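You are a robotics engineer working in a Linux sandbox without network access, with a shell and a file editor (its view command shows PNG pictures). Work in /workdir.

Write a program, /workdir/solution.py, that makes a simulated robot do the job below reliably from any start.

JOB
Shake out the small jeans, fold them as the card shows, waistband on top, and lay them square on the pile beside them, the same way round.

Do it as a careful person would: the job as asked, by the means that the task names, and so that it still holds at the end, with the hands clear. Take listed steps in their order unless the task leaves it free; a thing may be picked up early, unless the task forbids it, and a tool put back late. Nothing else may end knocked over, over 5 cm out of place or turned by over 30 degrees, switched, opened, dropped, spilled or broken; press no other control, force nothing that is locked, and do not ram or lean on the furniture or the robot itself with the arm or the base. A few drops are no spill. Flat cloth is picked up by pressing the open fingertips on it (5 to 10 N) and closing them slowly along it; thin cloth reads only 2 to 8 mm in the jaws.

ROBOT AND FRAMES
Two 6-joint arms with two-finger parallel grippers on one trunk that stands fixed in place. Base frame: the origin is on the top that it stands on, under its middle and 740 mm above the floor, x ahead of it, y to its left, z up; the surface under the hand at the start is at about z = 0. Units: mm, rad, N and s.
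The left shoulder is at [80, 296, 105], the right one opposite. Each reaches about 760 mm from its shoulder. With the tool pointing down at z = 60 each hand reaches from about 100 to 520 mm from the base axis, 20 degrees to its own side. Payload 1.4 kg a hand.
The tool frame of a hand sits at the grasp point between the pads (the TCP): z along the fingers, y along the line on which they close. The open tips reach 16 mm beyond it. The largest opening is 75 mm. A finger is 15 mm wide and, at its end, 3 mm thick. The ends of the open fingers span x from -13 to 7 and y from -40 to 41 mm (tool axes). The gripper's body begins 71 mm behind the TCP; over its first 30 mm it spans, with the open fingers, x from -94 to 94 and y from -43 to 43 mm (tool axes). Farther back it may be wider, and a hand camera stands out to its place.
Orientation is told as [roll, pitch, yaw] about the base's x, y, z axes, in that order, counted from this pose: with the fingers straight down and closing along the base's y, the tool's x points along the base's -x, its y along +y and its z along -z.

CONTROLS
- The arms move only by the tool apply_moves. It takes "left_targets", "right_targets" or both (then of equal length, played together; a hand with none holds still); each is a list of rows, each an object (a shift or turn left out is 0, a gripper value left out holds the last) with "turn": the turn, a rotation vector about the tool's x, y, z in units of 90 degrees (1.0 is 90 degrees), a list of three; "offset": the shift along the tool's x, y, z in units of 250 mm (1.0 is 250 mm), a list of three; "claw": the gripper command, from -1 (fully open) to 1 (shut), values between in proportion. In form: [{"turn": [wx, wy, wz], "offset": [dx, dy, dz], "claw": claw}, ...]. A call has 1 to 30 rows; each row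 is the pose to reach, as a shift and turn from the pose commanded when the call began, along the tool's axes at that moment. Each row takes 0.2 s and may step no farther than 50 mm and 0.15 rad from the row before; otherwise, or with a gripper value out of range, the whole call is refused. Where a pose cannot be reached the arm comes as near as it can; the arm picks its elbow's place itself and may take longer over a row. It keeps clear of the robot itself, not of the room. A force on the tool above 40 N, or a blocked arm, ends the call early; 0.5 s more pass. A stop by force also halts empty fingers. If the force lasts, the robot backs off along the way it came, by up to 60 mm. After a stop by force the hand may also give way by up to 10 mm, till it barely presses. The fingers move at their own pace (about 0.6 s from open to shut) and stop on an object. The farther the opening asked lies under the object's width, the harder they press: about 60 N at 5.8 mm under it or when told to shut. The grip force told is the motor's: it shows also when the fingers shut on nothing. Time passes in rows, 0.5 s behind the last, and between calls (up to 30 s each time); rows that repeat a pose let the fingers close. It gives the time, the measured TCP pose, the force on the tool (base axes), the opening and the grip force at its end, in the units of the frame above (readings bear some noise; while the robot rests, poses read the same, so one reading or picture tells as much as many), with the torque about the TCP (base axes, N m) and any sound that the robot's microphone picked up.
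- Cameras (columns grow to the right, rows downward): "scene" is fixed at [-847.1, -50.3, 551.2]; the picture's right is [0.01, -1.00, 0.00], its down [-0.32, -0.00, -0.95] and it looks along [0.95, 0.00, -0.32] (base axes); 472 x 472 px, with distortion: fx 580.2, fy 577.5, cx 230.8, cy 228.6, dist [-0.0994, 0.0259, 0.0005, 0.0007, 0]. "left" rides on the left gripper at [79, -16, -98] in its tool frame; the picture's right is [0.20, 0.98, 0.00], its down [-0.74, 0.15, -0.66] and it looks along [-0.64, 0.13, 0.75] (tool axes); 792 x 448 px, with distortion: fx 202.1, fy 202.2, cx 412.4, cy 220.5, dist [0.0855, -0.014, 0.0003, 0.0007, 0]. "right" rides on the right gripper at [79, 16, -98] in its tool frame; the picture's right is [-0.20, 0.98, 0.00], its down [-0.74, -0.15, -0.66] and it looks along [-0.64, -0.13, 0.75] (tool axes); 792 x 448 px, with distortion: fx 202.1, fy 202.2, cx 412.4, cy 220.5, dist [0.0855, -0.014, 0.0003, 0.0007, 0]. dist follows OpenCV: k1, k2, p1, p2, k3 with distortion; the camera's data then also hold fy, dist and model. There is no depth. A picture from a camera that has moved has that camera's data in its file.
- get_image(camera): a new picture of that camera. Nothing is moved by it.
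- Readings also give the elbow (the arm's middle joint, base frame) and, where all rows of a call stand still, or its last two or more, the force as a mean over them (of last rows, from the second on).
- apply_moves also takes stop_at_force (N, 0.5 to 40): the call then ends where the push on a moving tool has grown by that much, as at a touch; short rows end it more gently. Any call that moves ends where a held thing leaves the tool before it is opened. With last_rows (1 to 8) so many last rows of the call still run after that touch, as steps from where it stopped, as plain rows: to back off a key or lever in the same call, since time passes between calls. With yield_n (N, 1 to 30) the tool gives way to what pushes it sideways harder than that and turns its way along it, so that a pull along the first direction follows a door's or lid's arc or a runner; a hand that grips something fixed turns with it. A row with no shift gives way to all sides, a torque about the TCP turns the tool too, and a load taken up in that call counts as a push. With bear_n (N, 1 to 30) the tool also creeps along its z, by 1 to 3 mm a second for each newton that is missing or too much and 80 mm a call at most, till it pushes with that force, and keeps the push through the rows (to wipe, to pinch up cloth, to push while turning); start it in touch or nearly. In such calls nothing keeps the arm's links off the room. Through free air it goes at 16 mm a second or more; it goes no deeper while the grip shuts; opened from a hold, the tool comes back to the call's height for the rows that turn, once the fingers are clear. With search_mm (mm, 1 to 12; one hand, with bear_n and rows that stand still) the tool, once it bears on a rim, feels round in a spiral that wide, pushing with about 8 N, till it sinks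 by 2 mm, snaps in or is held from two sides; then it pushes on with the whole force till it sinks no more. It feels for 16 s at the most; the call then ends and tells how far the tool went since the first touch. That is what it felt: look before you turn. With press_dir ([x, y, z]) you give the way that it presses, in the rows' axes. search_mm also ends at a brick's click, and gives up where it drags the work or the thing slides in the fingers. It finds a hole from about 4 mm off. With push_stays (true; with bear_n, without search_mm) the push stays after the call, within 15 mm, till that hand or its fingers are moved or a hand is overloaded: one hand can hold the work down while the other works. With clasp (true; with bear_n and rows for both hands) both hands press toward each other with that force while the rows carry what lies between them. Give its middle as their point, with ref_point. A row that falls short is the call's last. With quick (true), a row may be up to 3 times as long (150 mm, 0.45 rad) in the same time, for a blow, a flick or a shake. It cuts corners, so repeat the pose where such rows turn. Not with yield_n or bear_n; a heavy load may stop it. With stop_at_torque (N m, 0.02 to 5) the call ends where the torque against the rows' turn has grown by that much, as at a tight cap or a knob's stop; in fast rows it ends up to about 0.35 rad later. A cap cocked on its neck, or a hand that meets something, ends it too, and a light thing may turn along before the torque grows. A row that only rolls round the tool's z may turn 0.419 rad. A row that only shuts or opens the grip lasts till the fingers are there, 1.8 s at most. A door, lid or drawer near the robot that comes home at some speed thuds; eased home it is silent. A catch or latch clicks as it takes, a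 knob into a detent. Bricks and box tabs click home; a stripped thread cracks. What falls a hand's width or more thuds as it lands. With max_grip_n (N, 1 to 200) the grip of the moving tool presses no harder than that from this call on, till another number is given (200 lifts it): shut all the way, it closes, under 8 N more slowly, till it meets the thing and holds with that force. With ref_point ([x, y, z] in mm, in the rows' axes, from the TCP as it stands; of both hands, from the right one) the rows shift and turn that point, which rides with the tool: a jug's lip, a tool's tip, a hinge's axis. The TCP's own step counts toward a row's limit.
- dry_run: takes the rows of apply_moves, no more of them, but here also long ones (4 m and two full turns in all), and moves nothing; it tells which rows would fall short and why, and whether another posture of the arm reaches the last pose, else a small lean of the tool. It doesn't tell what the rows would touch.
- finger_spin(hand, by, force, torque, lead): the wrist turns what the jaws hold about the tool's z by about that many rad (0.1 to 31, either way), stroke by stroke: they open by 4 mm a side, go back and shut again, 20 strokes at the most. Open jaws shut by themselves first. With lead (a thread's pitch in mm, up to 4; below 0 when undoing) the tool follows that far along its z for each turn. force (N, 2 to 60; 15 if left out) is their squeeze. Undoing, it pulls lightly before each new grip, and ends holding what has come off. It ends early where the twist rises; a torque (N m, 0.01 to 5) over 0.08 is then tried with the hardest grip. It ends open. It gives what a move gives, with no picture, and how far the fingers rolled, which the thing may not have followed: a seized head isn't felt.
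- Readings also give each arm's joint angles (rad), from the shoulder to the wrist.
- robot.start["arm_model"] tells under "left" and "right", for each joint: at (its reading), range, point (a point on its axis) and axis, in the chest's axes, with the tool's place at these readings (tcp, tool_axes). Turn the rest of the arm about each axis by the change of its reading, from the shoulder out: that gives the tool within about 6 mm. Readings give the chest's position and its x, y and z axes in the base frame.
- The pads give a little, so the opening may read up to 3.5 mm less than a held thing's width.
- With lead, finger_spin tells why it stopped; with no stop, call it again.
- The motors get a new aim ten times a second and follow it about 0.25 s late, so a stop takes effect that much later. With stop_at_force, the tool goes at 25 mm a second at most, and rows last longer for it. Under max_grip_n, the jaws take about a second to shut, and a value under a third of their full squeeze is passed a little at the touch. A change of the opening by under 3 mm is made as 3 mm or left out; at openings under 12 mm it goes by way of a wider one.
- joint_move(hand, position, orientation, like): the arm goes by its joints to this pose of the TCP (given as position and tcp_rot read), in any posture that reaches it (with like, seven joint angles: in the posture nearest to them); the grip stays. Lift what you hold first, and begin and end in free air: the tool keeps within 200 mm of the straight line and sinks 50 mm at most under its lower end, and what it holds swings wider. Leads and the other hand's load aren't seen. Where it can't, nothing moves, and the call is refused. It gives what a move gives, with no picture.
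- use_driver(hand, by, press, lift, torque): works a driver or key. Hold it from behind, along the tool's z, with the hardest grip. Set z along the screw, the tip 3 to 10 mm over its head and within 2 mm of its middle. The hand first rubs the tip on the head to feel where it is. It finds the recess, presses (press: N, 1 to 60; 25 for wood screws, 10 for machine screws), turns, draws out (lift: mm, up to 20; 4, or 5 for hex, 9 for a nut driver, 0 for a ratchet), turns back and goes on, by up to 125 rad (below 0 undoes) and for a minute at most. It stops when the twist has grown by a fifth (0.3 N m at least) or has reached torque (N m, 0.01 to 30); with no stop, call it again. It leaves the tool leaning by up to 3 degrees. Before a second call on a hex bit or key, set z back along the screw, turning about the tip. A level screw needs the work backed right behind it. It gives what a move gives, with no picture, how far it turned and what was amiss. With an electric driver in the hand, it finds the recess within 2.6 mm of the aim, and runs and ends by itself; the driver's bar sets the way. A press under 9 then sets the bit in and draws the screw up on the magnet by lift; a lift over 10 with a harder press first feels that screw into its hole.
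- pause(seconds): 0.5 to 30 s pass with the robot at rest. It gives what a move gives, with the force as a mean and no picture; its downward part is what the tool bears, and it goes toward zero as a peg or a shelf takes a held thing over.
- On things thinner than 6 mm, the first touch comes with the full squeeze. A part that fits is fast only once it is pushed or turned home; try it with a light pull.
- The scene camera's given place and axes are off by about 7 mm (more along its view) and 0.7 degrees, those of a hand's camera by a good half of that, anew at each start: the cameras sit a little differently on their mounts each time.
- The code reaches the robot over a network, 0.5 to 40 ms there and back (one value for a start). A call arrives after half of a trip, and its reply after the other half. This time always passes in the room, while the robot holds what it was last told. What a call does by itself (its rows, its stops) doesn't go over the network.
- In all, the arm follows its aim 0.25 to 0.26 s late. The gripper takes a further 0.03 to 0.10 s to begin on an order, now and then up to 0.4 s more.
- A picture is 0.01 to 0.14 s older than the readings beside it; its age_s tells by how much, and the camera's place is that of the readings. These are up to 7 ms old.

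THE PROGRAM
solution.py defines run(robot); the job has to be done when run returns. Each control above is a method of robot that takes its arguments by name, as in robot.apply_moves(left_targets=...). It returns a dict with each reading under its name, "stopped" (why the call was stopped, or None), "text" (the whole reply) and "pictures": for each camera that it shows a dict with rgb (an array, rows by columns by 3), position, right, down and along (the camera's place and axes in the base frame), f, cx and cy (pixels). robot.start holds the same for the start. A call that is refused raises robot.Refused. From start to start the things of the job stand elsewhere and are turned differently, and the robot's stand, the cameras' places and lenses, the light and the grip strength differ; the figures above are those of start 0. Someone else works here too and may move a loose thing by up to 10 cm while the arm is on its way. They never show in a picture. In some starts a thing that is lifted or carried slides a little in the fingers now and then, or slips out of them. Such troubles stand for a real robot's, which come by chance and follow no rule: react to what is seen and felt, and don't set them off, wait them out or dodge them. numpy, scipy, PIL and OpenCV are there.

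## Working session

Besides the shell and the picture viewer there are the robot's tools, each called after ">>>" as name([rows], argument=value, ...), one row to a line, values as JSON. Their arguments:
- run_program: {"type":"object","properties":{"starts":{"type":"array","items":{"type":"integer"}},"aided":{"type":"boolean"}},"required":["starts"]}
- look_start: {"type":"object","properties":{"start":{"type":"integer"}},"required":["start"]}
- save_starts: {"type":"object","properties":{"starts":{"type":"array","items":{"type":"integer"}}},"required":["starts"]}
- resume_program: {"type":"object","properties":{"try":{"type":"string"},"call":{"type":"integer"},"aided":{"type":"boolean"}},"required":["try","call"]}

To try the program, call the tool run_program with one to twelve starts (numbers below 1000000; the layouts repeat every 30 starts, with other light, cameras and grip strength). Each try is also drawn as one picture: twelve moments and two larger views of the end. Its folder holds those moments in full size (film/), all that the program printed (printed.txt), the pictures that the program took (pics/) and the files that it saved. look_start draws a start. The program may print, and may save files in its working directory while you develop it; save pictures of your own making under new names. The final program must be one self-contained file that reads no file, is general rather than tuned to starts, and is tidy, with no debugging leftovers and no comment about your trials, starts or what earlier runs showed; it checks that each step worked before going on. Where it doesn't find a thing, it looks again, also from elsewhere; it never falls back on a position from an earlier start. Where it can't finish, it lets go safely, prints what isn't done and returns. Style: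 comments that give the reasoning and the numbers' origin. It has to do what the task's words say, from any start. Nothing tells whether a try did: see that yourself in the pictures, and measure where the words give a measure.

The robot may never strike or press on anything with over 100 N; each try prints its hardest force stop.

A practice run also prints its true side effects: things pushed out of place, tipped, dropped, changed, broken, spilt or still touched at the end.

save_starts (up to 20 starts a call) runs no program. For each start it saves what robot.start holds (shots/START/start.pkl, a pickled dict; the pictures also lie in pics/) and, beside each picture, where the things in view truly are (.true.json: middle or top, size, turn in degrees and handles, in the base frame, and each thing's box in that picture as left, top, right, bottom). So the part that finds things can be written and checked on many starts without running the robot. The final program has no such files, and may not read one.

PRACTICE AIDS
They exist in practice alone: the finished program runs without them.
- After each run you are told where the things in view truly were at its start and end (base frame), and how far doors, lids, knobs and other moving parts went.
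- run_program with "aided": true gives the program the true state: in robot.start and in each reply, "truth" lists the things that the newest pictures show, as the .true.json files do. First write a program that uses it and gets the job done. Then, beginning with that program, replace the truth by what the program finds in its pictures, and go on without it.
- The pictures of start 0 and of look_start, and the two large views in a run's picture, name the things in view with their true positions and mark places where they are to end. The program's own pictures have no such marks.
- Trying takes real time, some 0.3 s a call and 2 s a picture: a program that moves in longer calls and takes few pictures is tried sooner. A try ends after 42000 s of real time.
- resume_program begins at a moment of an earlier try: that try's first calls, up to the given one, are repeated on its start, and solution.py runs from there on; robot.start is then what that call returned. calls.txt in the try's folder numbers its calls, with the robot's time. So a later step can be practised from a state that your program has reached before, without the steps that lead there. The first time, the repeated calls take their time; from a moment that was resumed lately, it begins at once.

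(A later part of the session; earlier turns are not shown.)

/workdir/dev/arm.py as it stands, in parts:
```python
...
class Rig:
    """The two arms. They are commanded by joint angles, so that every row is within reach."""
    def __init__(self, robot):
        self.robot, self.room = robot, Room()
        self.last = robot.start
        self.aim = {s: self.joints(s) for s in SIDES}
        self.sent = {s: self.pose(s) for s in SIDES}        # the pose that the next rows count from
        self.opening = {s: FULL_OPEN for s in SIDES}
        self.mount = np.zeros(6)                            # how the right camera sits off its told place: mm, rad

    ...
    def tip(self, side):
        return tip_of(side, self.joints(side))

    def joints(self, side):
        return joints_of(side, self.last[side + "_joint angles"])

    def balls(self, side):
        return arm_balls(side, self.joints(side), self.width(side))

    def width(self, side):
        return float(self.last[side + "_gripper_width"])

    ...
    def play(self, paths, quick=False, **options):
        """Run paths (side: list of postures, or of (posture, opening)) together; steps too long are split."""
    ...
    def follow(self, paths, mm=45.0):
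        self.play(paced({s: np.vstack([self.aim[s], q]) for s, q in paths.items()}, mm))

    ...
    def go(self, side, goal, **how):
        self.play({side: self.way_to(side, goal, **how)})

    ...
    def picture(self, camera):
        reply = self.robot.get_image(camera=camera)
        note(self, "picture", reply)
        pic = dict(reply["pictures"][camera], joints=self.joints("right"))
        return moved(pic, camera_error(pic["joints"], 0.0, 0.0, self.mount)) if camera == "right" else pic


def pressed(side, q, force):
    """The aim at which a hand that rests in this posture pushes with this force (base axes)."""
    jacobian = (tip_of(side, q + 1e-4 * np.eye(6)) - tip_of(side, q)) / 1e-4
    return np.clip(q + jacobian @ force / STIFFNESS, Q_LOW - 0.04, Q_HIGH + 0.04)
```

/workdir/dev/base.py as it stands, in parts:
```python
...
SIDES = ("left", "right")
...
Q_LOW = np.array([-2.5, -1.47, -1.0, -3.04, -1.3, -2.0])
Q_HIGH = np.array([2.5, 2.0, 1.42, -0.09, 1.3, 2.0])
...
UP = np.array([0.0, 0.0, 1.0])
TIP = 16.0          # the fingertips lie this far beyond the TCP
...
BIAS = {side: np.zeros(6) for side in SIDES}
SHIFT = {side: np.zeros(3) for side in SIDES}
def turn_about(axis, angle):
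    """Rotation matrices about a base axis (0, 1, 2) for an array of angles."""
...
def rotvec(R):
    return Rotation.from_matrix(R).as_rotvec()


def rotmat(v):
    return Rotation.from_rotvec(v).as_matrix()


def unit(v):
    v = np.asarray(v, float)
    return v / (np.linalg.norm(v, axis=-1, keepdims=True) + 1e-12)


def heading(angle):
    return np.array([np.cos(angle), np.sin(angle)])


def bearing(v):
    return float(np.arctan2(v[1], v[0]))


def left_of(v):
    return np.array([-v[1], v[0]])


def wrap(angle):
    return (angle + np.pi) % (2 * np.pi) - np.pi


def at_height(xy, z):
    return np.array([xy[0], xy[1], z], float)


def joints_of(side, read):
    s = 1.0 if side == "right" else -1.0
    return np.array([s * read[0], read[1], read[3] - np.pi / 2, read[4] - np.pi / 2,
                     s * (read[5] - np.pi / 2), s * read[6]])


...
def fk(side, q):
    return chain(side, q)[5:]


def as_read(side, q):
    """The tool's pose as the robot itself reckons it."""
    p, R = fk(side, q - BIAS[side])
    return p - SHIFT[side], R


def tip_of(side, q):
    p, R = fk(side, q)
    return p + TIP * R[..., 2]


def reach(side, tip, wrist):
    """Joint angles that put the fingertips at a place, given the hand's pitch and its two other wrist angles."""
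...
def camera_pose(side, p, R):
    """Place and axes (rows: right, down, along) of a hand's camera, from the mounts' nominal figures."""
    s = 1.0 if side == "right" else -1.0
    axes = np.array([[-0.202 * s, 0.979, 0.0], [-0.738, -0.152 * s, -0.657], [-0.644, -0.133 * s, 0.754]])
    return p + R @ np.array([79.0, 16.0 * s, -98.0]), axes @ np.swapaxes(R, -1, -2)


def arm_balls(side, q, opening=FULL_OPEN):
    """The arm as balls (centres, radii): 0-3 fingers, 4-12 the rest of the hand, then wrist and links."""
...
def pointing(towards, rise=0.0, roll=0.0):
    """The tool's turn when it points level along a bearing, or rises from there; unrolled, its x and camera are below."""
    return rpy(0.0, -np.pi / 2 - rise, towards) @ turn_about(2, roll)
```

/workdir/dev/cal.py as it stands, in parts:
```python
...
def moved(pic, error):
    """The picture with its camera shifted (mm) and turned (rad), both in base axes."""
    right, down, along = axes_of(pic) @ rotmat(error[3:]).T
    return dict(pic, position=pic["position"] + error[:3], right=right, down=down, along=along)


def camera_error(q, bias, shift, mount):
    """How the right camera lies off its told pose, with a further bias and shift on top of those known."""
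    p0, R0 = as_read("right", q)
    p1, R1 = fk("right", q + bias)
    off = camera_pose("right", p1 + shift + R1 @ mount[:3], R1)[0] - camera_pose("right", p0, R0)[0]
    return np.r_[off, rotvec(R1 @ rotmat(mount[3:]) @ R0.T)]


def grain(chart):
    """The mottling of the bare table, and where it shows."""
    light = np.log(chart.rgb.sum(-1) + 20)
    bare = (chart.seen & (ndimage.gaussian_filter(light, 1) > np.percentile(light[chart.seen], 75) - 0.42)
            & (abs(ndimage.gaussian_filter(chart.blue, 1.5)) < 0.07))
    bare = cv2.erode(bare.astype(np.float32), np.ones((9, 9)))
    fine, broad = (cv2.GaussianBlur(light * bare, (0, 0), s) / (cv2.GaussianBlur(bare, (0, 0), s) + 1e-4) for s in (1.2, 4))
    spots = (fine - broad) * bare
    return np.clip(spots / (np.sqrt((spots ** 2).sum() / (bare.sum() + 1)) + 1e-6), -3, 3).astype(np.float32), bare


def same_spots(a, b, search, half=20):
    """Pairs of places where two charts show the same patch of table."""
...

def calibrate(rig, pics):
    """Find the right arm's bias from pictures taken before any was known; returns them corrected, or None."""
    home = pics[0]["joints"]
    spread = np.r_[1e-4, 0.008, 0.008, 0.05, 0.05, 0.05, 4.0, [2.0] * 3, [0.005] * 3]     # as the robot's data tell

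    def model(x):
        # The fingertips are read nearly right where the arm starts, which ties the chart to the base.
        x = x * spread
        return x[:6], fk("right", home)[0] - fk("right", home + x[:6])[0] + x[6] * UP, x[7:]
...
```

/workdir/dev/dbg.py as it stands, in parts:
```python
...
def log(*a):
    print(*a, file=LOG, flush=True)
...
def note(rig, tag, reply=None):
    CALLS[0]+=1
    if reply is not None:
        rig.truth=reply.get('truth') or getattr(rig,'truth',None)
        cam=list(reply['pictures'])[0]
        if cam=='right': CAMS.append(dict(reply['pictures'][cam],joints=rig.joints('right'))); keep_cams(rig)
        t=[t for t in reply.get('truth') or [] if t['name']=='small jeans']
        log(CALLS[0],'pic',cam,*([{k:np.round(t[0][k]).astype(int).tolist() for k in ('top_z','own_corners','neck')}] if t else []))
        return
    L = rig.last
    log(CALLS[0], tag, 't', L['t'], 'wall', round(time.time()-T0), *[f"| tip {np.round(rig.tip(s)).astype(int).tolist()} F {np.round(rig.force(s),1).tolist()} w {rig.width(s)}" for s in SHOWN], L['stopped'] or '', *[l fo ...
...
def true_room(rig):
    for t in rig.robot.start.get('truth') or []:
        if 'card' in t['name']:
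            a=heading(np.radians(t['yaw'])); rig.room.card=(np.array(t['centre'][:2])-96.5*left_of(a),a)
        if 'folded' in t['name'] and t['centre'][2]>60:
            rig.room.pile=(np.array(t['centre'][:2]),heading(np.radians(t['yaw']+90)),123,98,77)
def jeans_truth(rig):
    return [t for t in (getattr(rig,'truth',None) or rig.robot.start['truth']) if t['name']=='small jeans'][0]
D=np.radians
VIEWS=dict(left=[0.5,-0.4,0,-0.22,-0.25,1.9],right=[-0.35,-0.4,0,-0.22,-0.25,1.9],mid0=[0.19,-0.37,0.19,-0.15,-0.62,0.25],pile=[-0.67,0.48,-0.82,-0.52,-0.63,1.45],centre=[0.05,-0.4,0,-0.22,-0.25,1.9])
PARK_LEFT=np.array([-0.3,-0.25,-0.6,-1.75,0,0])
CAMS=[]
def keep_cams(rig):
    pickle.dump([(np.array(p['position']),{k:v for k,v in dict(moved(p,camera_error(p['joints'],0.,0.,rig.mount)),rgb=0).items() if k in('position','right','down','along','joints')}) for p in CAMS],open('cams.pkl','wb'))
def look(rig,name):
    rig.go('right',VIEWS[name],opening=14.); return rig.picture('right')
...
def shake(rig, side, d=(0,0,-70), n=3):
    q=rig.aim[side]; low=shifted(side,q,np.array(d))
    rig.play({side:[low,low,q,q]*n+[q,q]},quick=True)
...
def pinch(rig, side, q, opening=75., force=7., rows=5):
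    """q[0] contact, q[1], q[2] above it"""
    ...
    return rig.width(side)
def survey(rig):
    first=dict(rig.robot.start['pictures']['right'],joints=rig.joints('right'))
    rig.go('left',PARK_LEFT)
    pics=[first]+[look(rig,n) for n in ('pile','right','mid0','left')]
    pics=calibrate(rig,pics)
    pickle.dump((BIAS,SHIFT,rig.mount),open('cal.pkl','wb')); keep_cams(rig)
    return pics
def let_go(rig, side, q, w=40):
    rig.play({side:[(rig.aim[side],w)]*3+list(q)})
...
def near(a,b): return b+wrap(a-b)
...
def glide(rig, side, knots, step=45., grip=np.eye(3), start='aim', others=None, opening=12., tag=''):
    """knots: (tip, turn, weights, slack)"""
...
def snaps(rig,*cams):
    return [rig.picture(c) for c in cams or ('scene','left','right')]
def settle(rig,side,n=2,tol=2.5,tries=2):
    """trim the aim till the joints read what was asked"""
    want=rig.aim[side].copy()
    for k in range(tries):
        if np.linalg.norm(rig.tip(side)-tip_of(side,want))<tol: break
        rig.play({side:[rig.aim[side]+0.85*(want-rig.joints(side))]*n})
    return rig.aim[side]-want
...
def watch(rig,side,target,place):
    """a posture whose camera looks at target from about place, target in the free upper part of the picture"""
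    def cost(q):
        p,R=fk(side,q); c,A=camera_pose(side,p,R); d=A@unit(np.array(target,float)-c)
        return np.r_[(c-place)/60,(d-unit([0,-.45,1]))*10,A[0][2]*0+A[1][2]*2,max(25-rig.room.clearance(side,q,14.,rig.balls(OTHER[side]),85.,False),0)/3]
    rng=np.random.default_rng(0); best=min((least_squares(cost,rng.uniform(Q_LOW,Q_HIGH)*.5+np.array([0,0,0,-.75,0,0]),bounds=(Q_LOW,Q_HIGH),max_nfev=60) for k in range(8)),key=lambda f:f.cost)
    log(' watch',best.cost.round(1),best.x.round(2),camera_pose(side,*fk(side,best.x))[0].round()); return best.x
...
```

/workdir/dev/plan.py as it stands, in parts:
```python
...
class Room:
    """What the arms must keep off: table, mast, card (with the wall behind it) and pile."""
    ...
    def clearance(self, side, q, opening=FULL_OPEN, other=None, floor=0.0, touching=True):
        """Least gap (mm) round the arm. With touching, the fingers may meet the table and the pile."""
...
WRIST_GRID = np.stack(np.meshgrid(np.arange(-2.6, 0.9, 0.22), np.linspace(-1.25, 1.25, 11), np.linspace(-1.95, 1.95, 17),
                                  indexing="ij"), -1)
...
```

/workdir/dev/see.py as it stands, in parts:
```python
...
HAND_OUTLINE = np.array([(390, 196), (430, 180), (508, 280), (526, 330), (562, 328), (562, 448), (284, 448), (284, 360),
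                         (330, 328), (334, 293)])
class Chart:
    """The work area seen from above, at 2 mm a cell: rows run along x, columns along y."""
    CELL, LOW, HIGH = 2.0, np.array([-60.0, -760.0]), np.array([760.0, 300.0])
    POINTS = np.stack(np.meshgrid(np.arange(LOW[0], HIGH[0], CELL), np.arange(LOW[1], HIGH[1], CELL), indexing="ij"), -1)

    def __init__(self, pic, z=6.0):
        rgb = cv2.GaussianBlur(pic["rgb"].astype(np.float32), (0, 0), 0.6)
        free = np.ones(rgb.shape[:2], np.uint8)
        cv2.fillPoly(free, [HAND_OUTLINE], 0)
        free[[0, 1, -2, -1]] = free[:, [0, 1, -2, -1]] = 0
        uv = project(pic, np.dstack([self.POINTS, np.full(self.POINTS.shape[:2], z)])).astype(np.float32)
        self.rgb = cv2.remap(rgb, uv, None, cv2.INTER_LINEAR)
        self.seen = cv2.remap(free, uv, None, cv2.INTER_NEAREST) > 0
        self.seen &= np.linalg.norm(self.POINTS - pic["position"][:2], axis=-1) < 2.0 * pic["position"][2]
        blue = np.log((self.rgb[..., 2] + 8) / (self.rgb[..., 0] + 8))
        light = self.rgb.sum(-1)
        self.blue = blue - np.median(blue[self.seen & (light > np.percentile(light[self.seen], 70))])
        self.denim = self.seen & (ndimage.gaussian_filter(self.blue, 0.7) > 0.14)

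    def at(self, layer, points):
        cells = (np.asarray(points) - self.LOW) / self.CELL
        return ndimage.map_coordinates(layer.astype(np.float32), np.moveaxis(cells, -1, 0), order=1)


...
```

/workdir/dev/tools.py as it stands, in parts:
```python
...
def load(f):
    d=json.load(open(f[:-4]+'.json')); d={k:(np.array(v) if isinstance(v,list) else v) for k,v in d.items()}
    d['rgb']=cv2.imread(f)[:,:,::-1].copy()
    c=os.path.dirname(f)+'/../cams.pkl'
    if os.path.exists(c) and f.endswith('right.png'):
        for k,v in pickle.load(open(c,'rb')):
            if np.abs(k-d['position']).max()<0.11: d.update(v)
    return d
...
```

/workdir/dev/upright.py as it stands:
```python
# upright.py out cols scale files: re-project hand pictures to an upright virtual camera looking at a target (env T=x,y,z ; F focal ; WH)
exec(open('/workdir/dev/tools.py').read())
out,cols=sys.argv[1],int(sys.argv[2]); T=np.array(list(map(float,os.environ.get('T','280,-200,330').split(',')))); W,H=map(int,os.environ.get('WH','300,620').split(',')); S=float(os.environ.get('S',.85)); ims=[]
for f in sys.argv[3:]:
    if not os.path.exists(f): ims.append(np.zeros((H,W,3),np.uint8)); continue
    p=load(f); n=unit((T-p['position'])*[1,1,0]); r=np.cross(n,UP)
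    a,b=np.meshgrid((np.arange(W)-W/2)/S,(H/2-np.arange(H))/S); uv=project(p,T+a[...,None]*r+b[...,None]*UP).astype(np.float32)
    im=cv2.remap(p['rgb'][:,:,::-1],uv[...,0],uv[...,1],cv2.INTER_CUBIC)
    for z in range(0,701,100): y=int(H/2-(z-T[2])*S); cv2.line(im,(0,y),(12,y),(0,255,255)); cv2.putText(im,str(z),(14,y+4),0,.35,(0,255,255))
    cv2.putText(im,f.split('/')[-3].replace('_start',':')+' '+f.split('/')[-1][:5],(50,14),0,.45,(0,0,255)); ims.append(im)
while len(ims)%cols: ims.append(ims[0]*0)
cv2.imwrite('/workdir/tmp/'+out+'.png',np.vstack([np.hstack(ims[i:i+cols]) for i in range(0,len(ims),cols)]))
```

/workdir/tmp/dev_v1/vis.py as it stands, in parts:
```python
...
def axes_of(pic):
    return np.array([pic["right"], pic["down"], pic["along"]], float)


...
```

View /workdir/tmp/a.png

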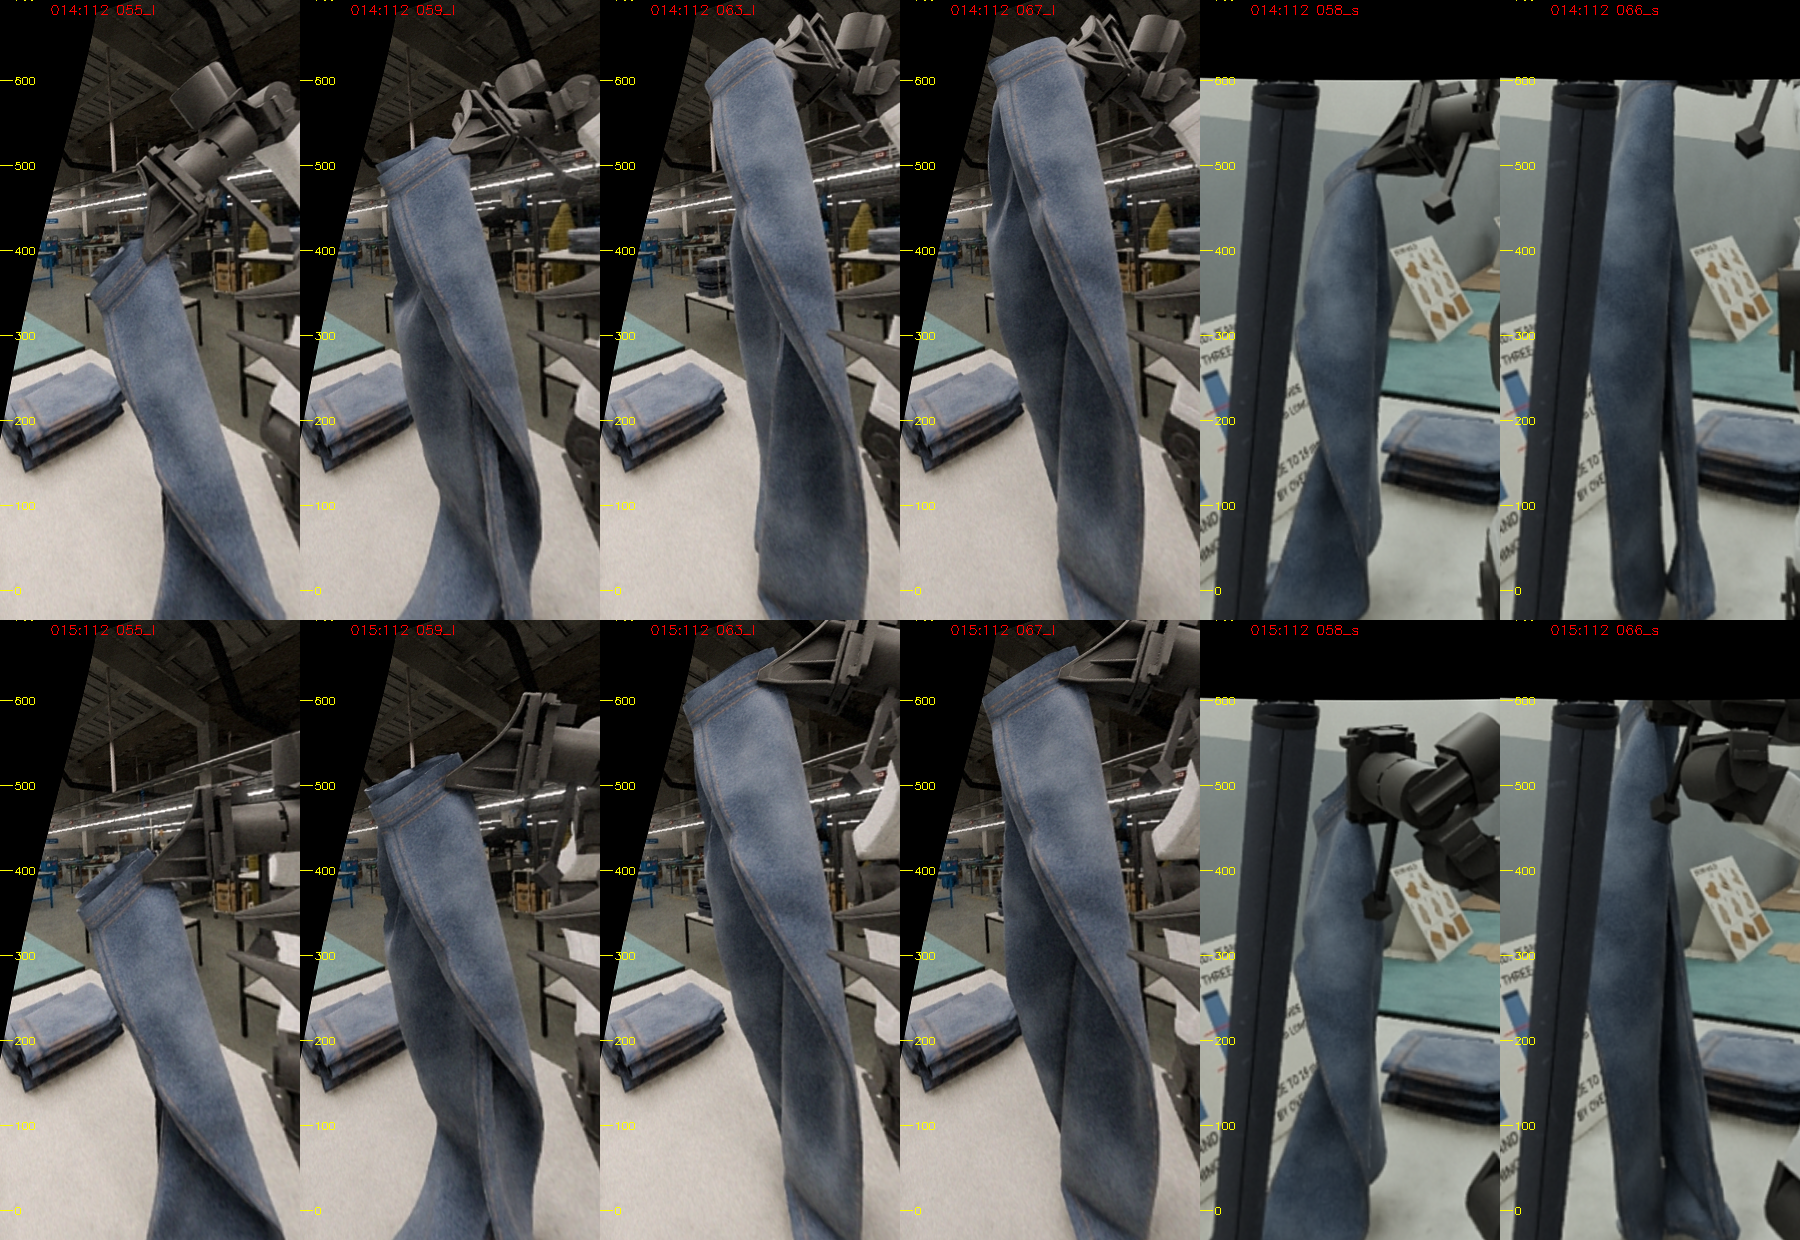

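```bash
cd /workdir/dev
python3 - <<'E'
s=open('cal.py').read()
a=s.index('def camera_error'); b=s.index('def grain')
s=s[:a]+'''def camera_error(side, q, bias, shift, mount):
    """How a hand's camera lies off its told pose, with a further bias and shift on top of those known."""
    p0, R0 = as_read(side, q)
    p1, R1 = fk(side, q + bias)
    off = camera_pose(side, p1 + shift + R1 @ mount[:3], R1)[0] - camera_pose(side, p0, R0)[0]
    return np.r_[off, rotvec(R1 @ rotmat(mount[3:]) @ R0.T)]


'''+s[b:]
a=s.index('def calibrate')
s=s[:a]+'''def calibrate(rig, side, pics, known=()):
    """Find an arm's bias from pictures taken before any was known; returns them corrected, or None.

    The first picture is the one from the start. Corrected pictures of the other hand tie the two arms together.
    """
    home = pics[0]["joints"]
    level = 4.0 if known else 1e-3
    spread = np.r_[1e-4, 0.008, 0.008, 0.05, 0.05, 0.05, level, level, 4.0, [2.0] * 3, [0.005] * 3]     # as the robot's data tell

    def model(x):
        # The fingertips are read nearly right where the arm starts, which ties the chart to the base.
        x = x * spread
        return x[:6], fk(side, home)[0] - fk(side, home + x[:6])[0] + x[6:9], x[9:]

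    def corrected(x):
        return [moved(p, camera_error(side, p["joints"], *model(x))) for p in pics] + list(known)

    def gaps(x):
        now = corrected(x)
        return np.concatenate([hit(now[i], a) - hit(now[j], b) for i, j, a, b in links])

    def hit(pic, sight):
        d = sight @ axes_of(pic)
        return (pic["position"] - d * pic["position"][2] / d[:, 2:])[:, :2]

    def misfit(x, scale):
        g = gaps(x) / scale
        size = np.linalg.norm(g, axis=1, keepdims=True) + 1e-9
        return np.r_[0.5 * (g / size * np.sqrt(np.log1p(size ** 2))).ravel(), x]

    x = np.zeros(len(spread))
    for search, scales in ((32, (12.0, 4.0)), (10, (2.5,)), (5, (1.5,))):
        now = corrected(x)
        grains = [grain(Chart(p, 0.0)) for p in now]
        links = []
        for i in range(len(now)):
            for j in range(min(i, len(pics))):
                pairs = same_spots(grains[i], grains[j], search)
                sights = [(np.c_[pairs[:, k], np.zeros(len(pairs))] - p["position"]) @ axes_of(p).T for k, p in enumerate((now[i], now[j]))]
                links.append((i, j, *sights))
        if sum(len(link[2]) for link in links) < 25:
            return None
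        for scale in scales:
            x = least_squares(misfit, x, args=(scale,), max_nfev=30).x
    size = np.linalg.norm(gaps(x), axis=1)
    log('calibration', side, len(size), np.median(size).round(2), np.degrees(model(x)[0]).round(1), model(x)[1].round(1), (x * spread)[6:9].round(1), (model(x)[2] * ([1] * 3 + [57.3] * 3)).round(1))
    if np.median(size) > 4.0:
        return None
    now = corrected(x)
    BIAS[side], SHIFT[side], rig.mount[side] = model(x)
    return now[:len(pics)]
'''
open('cal.py','w').write(s)
s=open('arm.py').read()
s=s.replace("self.mount = np.zeros(6)                            # how the right camera sits off its told place: mm, rad","self.mount = {s: np.zeros(6) for s in SIDES}        # how each camera sits off its told place: mm, rad")
s=s[:s.index("        pic = dict(reply[\"pictures\"][camera], joints")]+'''        pic = dict(reply["pictures"][camera], camera=camera)
        if camera not in SIDES:
            return pic
        q = self.joints(camera)
        return moved(dict(pic, joints=q), camera_error(camera, q, 0.0, 0.0, self.mount[camera]))


'''+s[s.index('def pressed'):]
open('arm.py','w').write(s)
s=open('see.py').read()
s=s.replace("cv2.fillPoly(free, [HAND_OUTLINE], 0)","cv2.fillPoly(free, [HAND_OUTLINE * [-1, 1] + [825, 0] if pic[\"camera\"] == \"left\" else HAND_OUTLINE], 0)")
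s=s.replace("np.array([760.0, 300.0])","np.array([760.0, 420.0])")
open('see.py','w').write(s)
s=open('dbg.py').read()
s=s.replace("if cam=='right': CAMS.append(dict(reply['pictures'][cam],joints=rig.joints('right'))); keep_cams(rig)","if cam in SIDES: CAMS.append(dict(reply['pictures'][cam],rgb=0,side=cam,joints=rig.joints(cam))); keep_cams(rig)")
s=s.replace("camera_error(p['joints'],0.,0.,rig.mount)","camera_error(p['side'],p['joints'],0.,0.,rig.mount[p['side']])")
a=s.index('def survey'); b=s.index('def let_go')
s=s[:a]+'''LVIEWS=[[-0.6,-0.4,0,-0.22,0.25,-1.9],[-1.15,-0.4,0,-0.22,0.25,-1.9],[-1.2,-0.37,0.19,-0.15,0.62,-0.25],[-1.25,-0.45,0,-0.22,-0.25,1.9]]
def survey_left(rig,first,known):
    pics=[first]
    for q in LVIEWS:
        rig.go('left',q,opening=14.); pics.append(rig.picture('left'))
    calibrate(rig,'left',pics,known); rig.go('left',PARK_LEFT)
    pickle.dump((BIAS,SHIFT,rig.mount),open('cal.pkl','wb')); keep_cams(rig)
def survey(rig):
    first={s:dict(rig.robot.start['pictures'][s],joints=rig.joints(s),camera=s) for s in SIDES}
    rig.go('left',PARK_LEFT)
    pics=[first['right']]+[look(rig,n) for n in ('pile','right','mid0','left')]
    pics=calibrate(rig,'right',pics)
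    rig.go('right',VIEWS['right'],opening=14.)
    survey_left(rig,first['left'],pics and pics[2:] or ())
    return pics
'''+s[b:]
s+='''
def resumed(robot,name,aims,opening=(75.,14.)):
    rig=Rig(robot); d='/workdir/runs/'+name; b,sh,m=pickle.load(open(d+'/cal.pkl','rb')); BIAS.update(b); SHIFT.update(sh); rig.mount.update(m if isinstance(m,dict) else {'right':m})
    st=pickle.load(open('/workdir/shots/%d/start.pkl'%(int(name.split('start')[1])%30),'rb')); rig.first=st
    import json
    class R: start={'truth':[t for c in ('scene','left','right') for t in json.load(open('/workdir/shots/%d/pics/000_%s.true.json'%(int(name.split('start')[1])%30,c)))['things']]}
    rig.robot=R; true_room(rig); rig.robot=robot
    for s,q,w in zip(SIDES,aims,opening):
        rig.opening[s]=w
        if 'fake' not in os.getcwd(): rig.aim[s]=np.array(q,float); rig.sent[s]=as_read(s,rig.aim[s])
    return rig
'''
open('dbg.py','w').write(s)
s=open('tools.py').read()
s=s.replace("if os.path.exists(c) and f.endswith('right.png'):","d['camera']=f[:-4].split('_')[-1]\n    if os.path.exists(c) and not f.endswith('scene.png'):")
open('tools.py','w').write(s)
E
cat > air.py <<'E'

RISE=D(25); SLOPE=D(50)
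def H3(az): return at_height(heading(az),0)
def hand_free(rig,side):
    b,r=rig.balls(side); return b[4:],r[4:]
def top_grip(r,az,slope=SLOPE):
    """the band's direction, its edge's normal, and the left tool's turn"""
    b=H3(az)*np.cos(slope)-UP*np.sin(slope); e=H3(az)*np.sin(slope)+UP*np.cos(slope); return b,e,pointing(az+np.pi,slope-np.pi/2)
def ridge(rig,g,n,H1,az1,lean=D(35)):
    out=near(bearing(-n),az1); C=lambda k,dip:pointing(out+(az1-out)*k,D(-dip)); ax=(4,2,2); mid=lambda k:g+(H1[:2]-g)*k
    q,i=glide(rig,'right',[(at_height(g,6),C(0,90),30,1),(at_height(g,45),C(0,90),20,1),(at_height(g,90),C(0,85),(4,1,1),4),(at_height(g,170),C(.1,78),ax,4),
        (at_height(mid(.4),H1[2]),C(.45,62),ax,8),(H1,C(1,60),10,2)],start=None,grip=turn_about(1,lean),tag='ridge',others=arm_balls('left',PARK_LEFT))
    b,e,R=top_grip(H1,az1)
    ql,_=glide(rig,'left',[(H1+52*b+110*e,R,3,5)],start=None,opening=75.,others=arm_balls('right',q[-1],10.),tag='ready'); rig.go('left',ql[0])
    w=pinch(rig,'right',q,70.); rig.follow({'right':q},35)
    return w
def take_band(rig,az,s=52.,deep=6.,aided=True):
    snaps(rig); r=rig.tip('right'); t=jeans_truth(rig); c=np.array(t['own_corners'][2:]); m=c.mean(0); slope=SLOPE
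    if m[2]>100:
        d=m-t['neck']; log('BOOK apart',np.linalg.norm(c[0]-c[1]).round(),'az',np.degrees(bearing(m-r)-az).round(),'slope',np.degrees(np.arctan2(-d[2],np.hypot(*d[:2]))).round(),'corners',[np.round([(k-r)@a for a in top_grip(r,az)[:2]]).tolist() for k in list(c)+[np.array(t['neck'])]])
        if aided: az=az+np.clip(wrap(bearing(m-r)-az),-.6,.6)
    b,e,R=top_grip(r,az,slope); g=r+s*b-deep*e
    q,i=glide(rig,'left',[(g+60*e,R,5,2),(g,R,10,1)],30,opening=75.,others=hand_free(rig,'right'),tag='band')
    rig.follow({'left':q[:1]}); off=settle(rig,'left'); snaps(rig,'left')
    rig.follow({'left':q+off},30)
    rig.play({'left':[(rig.aim['left'],0.)]}); log('HELD left',rig.width('left')); snaps(rig,'left','right')
    p,Rr=fk('right',rig.aim['right']); tip=tip_of('right',rig.aim['right'])
    q,i=glide(rig,'right',[(tip-35*Rr[:,2],Rr,3,3),(tip-90*H3(az)+60*UP,Rr,.5,8),(np.array([250,-330,420.]),pointing(az,0),.3,20)],others=hand_free(rig,'left'),tag='back')
    rig.play({'right':[(rig.aim['right'],40.)]}); rig.follow({'right':q})
    return az
def hoist(rig,az1,H2,az2):
    l=tip_of('left',rig.aim['left']); R0=fk('left',rig.aim['left'])[1]; top=lambda rise:pointing(az2-np.pi/2,D(rise),np.pi/2)
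    q,i=glide(rig,'left',[(l+30*UP,R0,1,5),(at_height((l+H2)/2,430),top(-35),(2,.2,.2),10),(H2,top(10),(20,.5,.5),2)],tag='hoist')
    rig.follow({'left':q}); shake(rig,'left',n=3); settle(rig,'left')
def sweep(rig,az,down=205.,deep=0.):
    l=rig.tip('left'); Rl=fk('left',rig.joints('left'))[1]; h=H3(az); l=l+10*unit(Rl[:,2]*[1,1,0]); R=pointing(az,0)
    q,i=glide(rig,'right',[(l-190*h-120*UP,R,3,4),(l-110*h-85*UP,R,5,2),(l-10*h-85*UP,R,5,2),(l+deep*h-(down-40)*UP,pointing(az,RISE/2),5,2),(l+deep*h-down*UP,pointing(az,RISE),20,1)],opening=60.,others=hand_free(rig,'left'),tag='sweep')
    rig.follow({'right':q[:1]}); rig.play({'right':[(rig.aim['right'],75.)]}); off=settle(rig,'right'); snaps(rig)
    rig.follow({'right':q[:i[2]+1]+off},35); snaps(rig,'right'); rig.play({'right':[(rig.aim['right'],32.)]})
    rig.follow({'right':q[i[2]:]+off},30); snaps(rig)
    rig.play({'right':[(rig.aim['right'],0.)]}); log('HELD right',rig.width('right')); snaps(rig,'right')
def drape(rig,az):
    h=H3(az); s=H3(az+np.pi/2); r=tip_of('right',rig.aim['right']); l=tip_of('left',rig.aim['left'])
    rad=(l-r)[2]; along=(l-r)@h; lift=480-r[2]; A=np.linspace(0,1,5)
    qr,_=glide(rig,'right',[(r+lift*a*UP,pointing(az,RISE),5,2) for a in A],500,tag='rise',others=arm_balls('left',PARK_LEFT))
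    K=[(r+lift*a*UP+along*h+(rad-10*a)*(np.cos(a*D(100))*UP+np.sin(a*D(100))*s),pointing(az-np.pi/2,D(10),np.pi/2),(3,.3,.3),4) for a in A]
    K+=[(K[-1][0]+70*s+30*UP,K[-1][1],.3,10)]
    ql,_=glide(rig,'left',K,500,others=(np.zeros((1,3)),np.ones(1)),tag='drape')
    rig.follow({'right':qr,'left':ql[:5]},40); snaps(rig)
    rig.play({'left':[(rig.aim['left'],50.)]+[ql[-1]]}); snaps(rig)
def lay(rig,w=0.,hem=-15.):
    m,v=rig.room.pile[:2]; u=-left_of(v); az=bearing(u); T=lambda t,z,s=0:at_height(m+v*t+u*(w+s),z); C=lambda roll,dip=0:pointing(az,D(-dip),D(roll))
    r=tip_of('right',rig.aim['right']); arc=lambda a:(T(105-205*np.sin(D(a)),88+205*np.cos(D(a))),C(a,20*a/85),(10,5,5),1.5)
    K=[(r+10*UP,fk('right',rig.aim['right'])[1]@turn_about(1,RISE),(4,.2,.2),5),(np.array([330,-290,500.]),pointing(D(15)),(4,.1,.1),20),(T(hem-10,465),C(0),(10,5,5),2),(T(hem+5,420),C(0),(10,5,5),2),
       (T(115,300),C(0),(10,5,5),2),arc(25),arc(55),arc(86)]
    K+=[(K[-1][0]-at_height(u*105,-25),K[-1][1],(5,2,2),2),(K[-1][0]-at_height(u*125,-110),K[-1][1],.3,5)]
    q,i=glide(rig,'right',K,grip=turn_about(1,RISE),tag='lay')
    rig.follow({'right':q[:i[2]+1]},40)
    rig.go('left',watch(rig,'left',(490,-480,230),np.array([300,-110,430.])),opening=14.)
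    off=settle(rig,'right'); snaps(rig)
    rig.follow({'right':q[i[2]:i[4]+1]+off},25); snaps(rig)
    fade=np.linspace(1,.4,i[7]-i[4]+1)[:,None]
    rig.follow({'right':q[i[4]:i[7]+1]+off*fade},25); snaps(rig); log('end err',(rig.tip('right')-tip_of('right',q[i[7]])).round(1))
    rig.play({'right':[(rig.aim['right'],22.)]}); rig.follow({'right':q[i[7]:]+off*.3},25); snaps(rig,'left')
def air(rig,g,n,az1=D(60),az2=D(65),H1=(235,-130,280.),H2=(195,-45,600.)):
    SHOWN[:]=SIDES
    ridge(rig,g,n,np.array(H1),az1); az=take_band(rig,az1); hoist(rig,az,np.array(H2),az2)
    sweep(rig,az2); drape(rig,az2); lay(rig); look(rig,'pile'); snaps(rig,'scene')
E
cat > r1.py <<'E'

@guarded
def run(robot):
    rig=resumed(robot,'012_start112',(PARK_LEFT,VIEWS['centre']))
    known=[look(rig,'left'),look(rig,'right')]
    first=dict(rig.first['pictures']['left'],joints=joints_of('left',rig.first['left_joint angles']),camera='left')
    rig.go('left',LVIEWS[0],opening=14.); survey_left(rig,first,known)
    c1,c2=np.array([278.,-334]),np.array([360.,-139]); n=left_of(unit(c2-c1))
    air(rig,np.array([303.,-226]),n)
E
./mk.sh base.py plan.py arm.py vis.py see.py cal.py dbg.py air.py r1.py; cd ..; python3 dev/fake.py 112; cut -c1-330 tmp/fake_start112/log.txt | grep -v pic | sed 's/F \[[^]]*\]//g'
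```

```text
1 move t 2.9 wall 0 | tip [250, -98, 323]  w 14.0 
3 move t 4.8 wall 0 | tip [344, -318, 323]  w 14.0 
5 move t 7.5 wall 0 | tip [344, -318, 323]  w 14.0 
6 move t 8.2 wall 0 | tip [344, -318, 323]  w 14.0 
8 move t 9.5 wall 0 | tip [344, -318, 323]  w 14.0 
10 move t 12.4 wall 0 | tip [344, -318, 323]  w 14.0 
12 move t 16.5 wall 0 | tip [344, -318, 323]  w 14.0 
calibration left 300 0.02 [ 0. -0.  0. -0. -0. -0.] [ 0. -0. -0.] [ 0.  0. -0.] [ 0. -0. -0. -0. -0.  0.]
14 move t 21.4 wall 2 | tip [344, -318, 323]  w 14.0 
 plan ridge right 1.4 tip err [0, 0, 0, 0, 0, 0] axes err [[0, 0, 0], [0, 0, 0], [2, 3, 2], [2, 4, 3], [3, 7, 6], [3, 5, 4]]
 plan ready left 0.3 tip err [0] axes err [[6, 12, 13]]
15 move t 25.3 wall 3 | tip [294, -28, 311]  w 75.0 | tip [344, -318, 323]  w 14.0 
16 move t 29.4 wall 3 | tip [294, -28, 311]  w 75.0 | tip [303, -226, 28]  w 70.0 
  hover err [ 0.  0. -0.] dq [ 0.  0.  0. -0. -0. -0.]
17 move t 30.5 wall 3 | tip [294, -28, 311]  w 75.0 | tip [285, -231, -7]  w 70.0 
  contact err [-17.6  -4.8 -12.8]
18 move t 32.2 wall 3 | tip [294, -28, 311]  w 75.0 | tip [280, -232, -10]  w 8.0 
HELD 8.0 err [-22.5  -6.2 -16. ]
19 move t 35.7 wall 3 | tip [294, -28, 311]  w 75.0 | tip [235, -130, 280]  w 8.0 
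 plan band left 0.2 tip err [0, 0] axes err [[3, 5, 5], [0, 1, 1]]
23 move t 36.6 wall 3 | tip [272, -65, 275]  w 75.0 | tip [235, -130, 280]  w 8.0 
25 move t 37.5 wall 3 | tip [249, -105, 236]  w 75.0 | tip [235, -130, 280]  w 8.0 
26 move t 38.2 wall 3 | tip [249, -105, 236]  w 8.0 | tip [235, -130, 280]  w 8.0 
HELD left 8.0
 plan back right 30.7 tip err [0, 23, 6] axes err [[10, 8, 8], [31, 30, 14], [49, 72, 51]]
29 move t 38.9 wall 4 | tip [249, -105, 236]  w 8.0 | tip [235, -130, 280]  w 40.0 
30 move t 42.2 wall 4 | tip [249, -105, 236]  w 8.0 | tip [256, -329, 419]  w 40.0   reach right 7 -0.03 reach right 8 -0.04 reach right 9 -0.05 reach right 10 -0.06 reach right 11 -0.06 reach right 12 -0.04
 plan hoist left 2.9 tip err [0, 0, 0] axes err [[7, 9, 11], [11, 11, 16], [3, 6, 6]]
31 move t 45.7 wall 4 | tip [195, -45, 600]  w 8.0 | tip [256, -329, 419]  w 40.0 
32 move t 49.0 wall 4 | tip [195, -45, 600]  w 8.0 | tip [256, -329, 419]  w 40.0 
 plan sweep right 175.5 tip err [32, 0, 0, 0, 0] axes err [[100, 89, 71], [37, 23, 39], [19, 16, 24], [5, 4, 6], [3, 1, 3]]
33 move t 53.3 wall 5 | tip [195, -45, 600]  w 8.0 | tip [145, -202, 492]  w 40.0 
34 move t 54.0 wall 5 | tip [195, -45, 600]  w 8.0 | tip [145, -202, 492]  w 75.0 
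38 move t 57.7 wall 5 | tip [195, -45, 600]  w 8.0 | tip [200, -59, 515]  w 75.0 
40 move t 58.4 wall 5 | tip [195, -45, 600]  w 8.0 | tip [200, -59, 515]  w 32.0 
41 move t 59.9 wall 5 | tip [195, -45, 600]  w 8.0 | tip [204, -50, 395]  w 32.0 
45 move t 60.6 wall 5 | tip [195, -45, 600]  w 8.0 | tip [204, -50, 395]  w 8.0 
HELD right 8.0
 plan rise right 0.1 tip err [0, 0, 0, 0, 0] axes err [[2, 0, 2], [1, 0, 1], [0, 0, 0], [1, 0, 1], [2, 0, 2]]
 plan drape left 9.6 tip err [0, 0, 0, 0, 0, 2] axes err [[2, 3, 4], [14, 4, 14], [29, 6, 29], [39, 8, 38], [47, 13, 45], [77, 35, 71]]
47 move t 62.7 wall 5 | tip [30, 32, 446]  w 8.0 | tip [204, -50, 480]  w 8.0 
51 move t 64.4 wall 5 | tip [-33, 59, 476]  w 50.0 | tip [204, -50, 480]  w 8.0 
 plan lay right 5.9 tip err [0, 0, 0, 0, 0, 0, 0, 0, 0, 0] axes err [[1, 6, 6], [3, 1, 3], [1, 2, 2], [0, 0, 0], [3, 4, 5], [2, 1, 2], [0, 1, 1], [4, 5, 3], [3, 3, 2], [2, 12, 12]]
55 move t 68.3 wall 7 | tip [-33, 59, 476]  w 50.0 | tip [476, -499, 465]  w 8.0 
 watch 0.0 [-1.34  0.49 -0.66 -0.98 -0.51  1.9 ] [ 300. -110.  430.]
56 move t 71.6 wall 7 | tip [314, -232, 364]  w 14.0 | tip [476, -499, 465]  w 8.0 
60 move t 73.9 wall 7 | tip [314, -232, 364]  w 14.0 | tip [575, -400, 300]  w 8.0 
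64 move t 76.8 wall 7 | tip [314, -232, 364]  w 14.0 | tip [424, -551, 102]  w 8.0 
end err [-0.  0. -0.]
68 move t 77.5 wall 7 | tip [314, -232, 364]  w 14.0 | tip [424, -551, 102]  w 22.0 
69 move t 79.6 wall 7 | tip [314, -232, 364]  w 14.0 | tip [335, -463, 212]  w 22.0 
71 move t 82.1 wall 7 | tip [314, -232, 364]  w 14.0 | tip [536, -503, 359]  w 14.0 
```

```bash
cd /workdir/dev; cat > /tmp/s1.py <<'E'
for f in 'base plan'.split(): exec(open('/workdir/dev/%s.py'%f).read())
D=np.radians; room=Room(); H3=lambda a:at_height(heading(a),0)
def best(side,tip,R,w,opening=12.,other=None):
    q=reach(side,tip,WRIST_GRID); q=q[((q>Q_LOW-.1)&(q<Q_HIGH+.1)).all(-1)]
    if not len(q): return 99,None
    def res(q):
        p,RR=fk(side,q); return np.concatenate([(p+TIP*RR[...,2]-tip)/2,((RR-R)*np.sqrt(w)).reshape(q.shape[:-1]+(9,)),np.maximum(12-room.clearance(side,q,opening,other),0)[...,None]/3],-1)
    q0=np.clip(q[(res(q)**2).sum(-1).argmin()],Q_LOW+1e-3,Q_HIGH-1e-3); f=least_squares(res,q0,bounds=(Q_LOW,Q_HIGH),max_nfev=15); return 2*f.cost,f.x
for l in [(150,-10),(170,-30),(195,-55),(220,-80),(180,10),(200,-10),(230,-40),(260,-70),(300,-150),(330,-190)]:
    out=[]
    for az in (20,35,50,65,80,95):
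        h=H3(D(az)); L=np.r_[l,600.]
        cl=[best('left',L,pointing(D(az-90-k),D(20),np.pi/2),np.array([10,.3,.3]))[0] for k in (0,25)]
        cr=[best('right',L-d*h-z*UP,pointing(D(az),D(r)),np.array([1,10,1]),75.)[0] for d,z,r in ((95,90,0),(5,205,25))]
        out.append('%d: L %.1f/%.1f R %.1f/%.1f'%(az,*cl,*cr))
    print(l,'v',round(sum(l)/1.414),' | '.join(out))
E
python3 /tmp/s1.py
```

```text
(150, -10) v 99 20: L 0.0/0.0 R 2.8/0.3 | 35: L 0.0/0.0 R 1.3/0.0 | 50: L 0.0/0.0 R 0.2/0.0 | 65: L 0.2/0.0 R 0.7/0.0 | 80: L 1.7/0.0 R 1.5/0.0 | 95: L 4.4/0.6 R 0.2/0.0
(170, -30) v 99 20: L 0.0/0.0 R 2.8/0.2 | 35: L 0.0/0.0 R 1.4/0.0 | 50: L 0.0/0.0 R 1.1/0.0 | 65: L 0.1/0.0 R 2.4/0.0 | 80: L 1.0/0.1 R 1.5/0.0 | 95: L 3.4/0.2 R 0.5/0.0
(195, -55) v 99 20: L 0.0/0.0 R 2.9/0.1 | 35: L 0.0/0.0 R 1.8/0.0 | 50: L 0.0/0.0 R 1.9/0.0 | 65: L 0.0/0.0 R 2.7/0.0 | 80: L 0.5/0.0 R 1.4/0.0 | 95: L 2.4/0.1 R 2.4/0.0
(220, -80) v 99 20: L 0.0/0.0 R 2.3/0.0 | 35: L 0.0/0.0 R 1.7/0.0 | 50: L 0.0/0.0 R 3.8/0.0 | 65: L 0.0/0.0 R 2.6/0.0 | 80: L 0.5/0.0 R 2.0/0.0 | 95: L 2.3/0.1 R 2.9/0.1
(180, 10) v 134 20: L 0.0/0.0 R 1.4/0.1 | 35: L 0.0/0.0 R 0.3/0.0 | 50: L 0.0/0.0 R 0.0/0.0 | 65: L 0.1/0.0 R 0.4/0.0 | 80: L 1.0/0.0 R 0.0/0.0 | 95: L 3.4/0.2 R 0.1/0.0
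(200, -10) v 134 20: L 0.0/0.0 R 1.1/0.0 | 35: L 0.0/0.0 R 0.2/0.0 | 50: L 0.0/0.0 R 0.0/0.0 | 65: L 0.0/0.0 R 1.0/0.0 | 80: L 0.6/0.0 R 0.0/0.0 | 95: L 2.4/0.1 R 0.3/0.0
(230, -40) v 134 20: L 0.0/0.0 R 0.9/0.0 | 35: L 0.0/0.0 R 0.1/0.0 | 50: L 0.0/0.0 R 0.5/0.0 | 65: L 0.0/0.0 R 0.4/0.0 | 80: L 0.2/0.0 R 0.1/0.0 | 95: L 1.5/0.0 R 1.0/0.0
(260, -70) v 134 20: L 0.0/0.0 R 0.6/0.0 | 35: L 0.0/0.0 R 0.2/0.0 | 50: L 0.0/0.0 R 1.9/0.0 | 65: L 0.0/0.0 R 0.1/0.0 | 80: L 0.2/0.0 R 0.7/0.0 | 95: L 1.6/0.0 R 2.0/0.1
(300, -150) v 106 20: L 0.0/0.0 R 2.0/0.0 | 35: L 0.0/0.0 R 2.6/0.0 | 50: L 0.0/0.0 R 1.3/0.0 | 65: L 0.1/0.0 R 2.3/0.0 | 80: L 1.1/0.0 R 3.3/0.2 | 95: L 3.5/0.3 R 5.3/1.6
(330, -190) v 99 20: L 0.0/0.0 R 2.5/0.0 | 35: L 0.0/0.0 R 1.3/0.0 | 50: L 0.0/0.0 R 0.7/0.0 | 65: L 0.4/0.0 R 2.3/0.1 | 80: L 2.1/0.0 R 4.1/0.8 | 95: L 5.1/0.8 R 6.5/2.9
```

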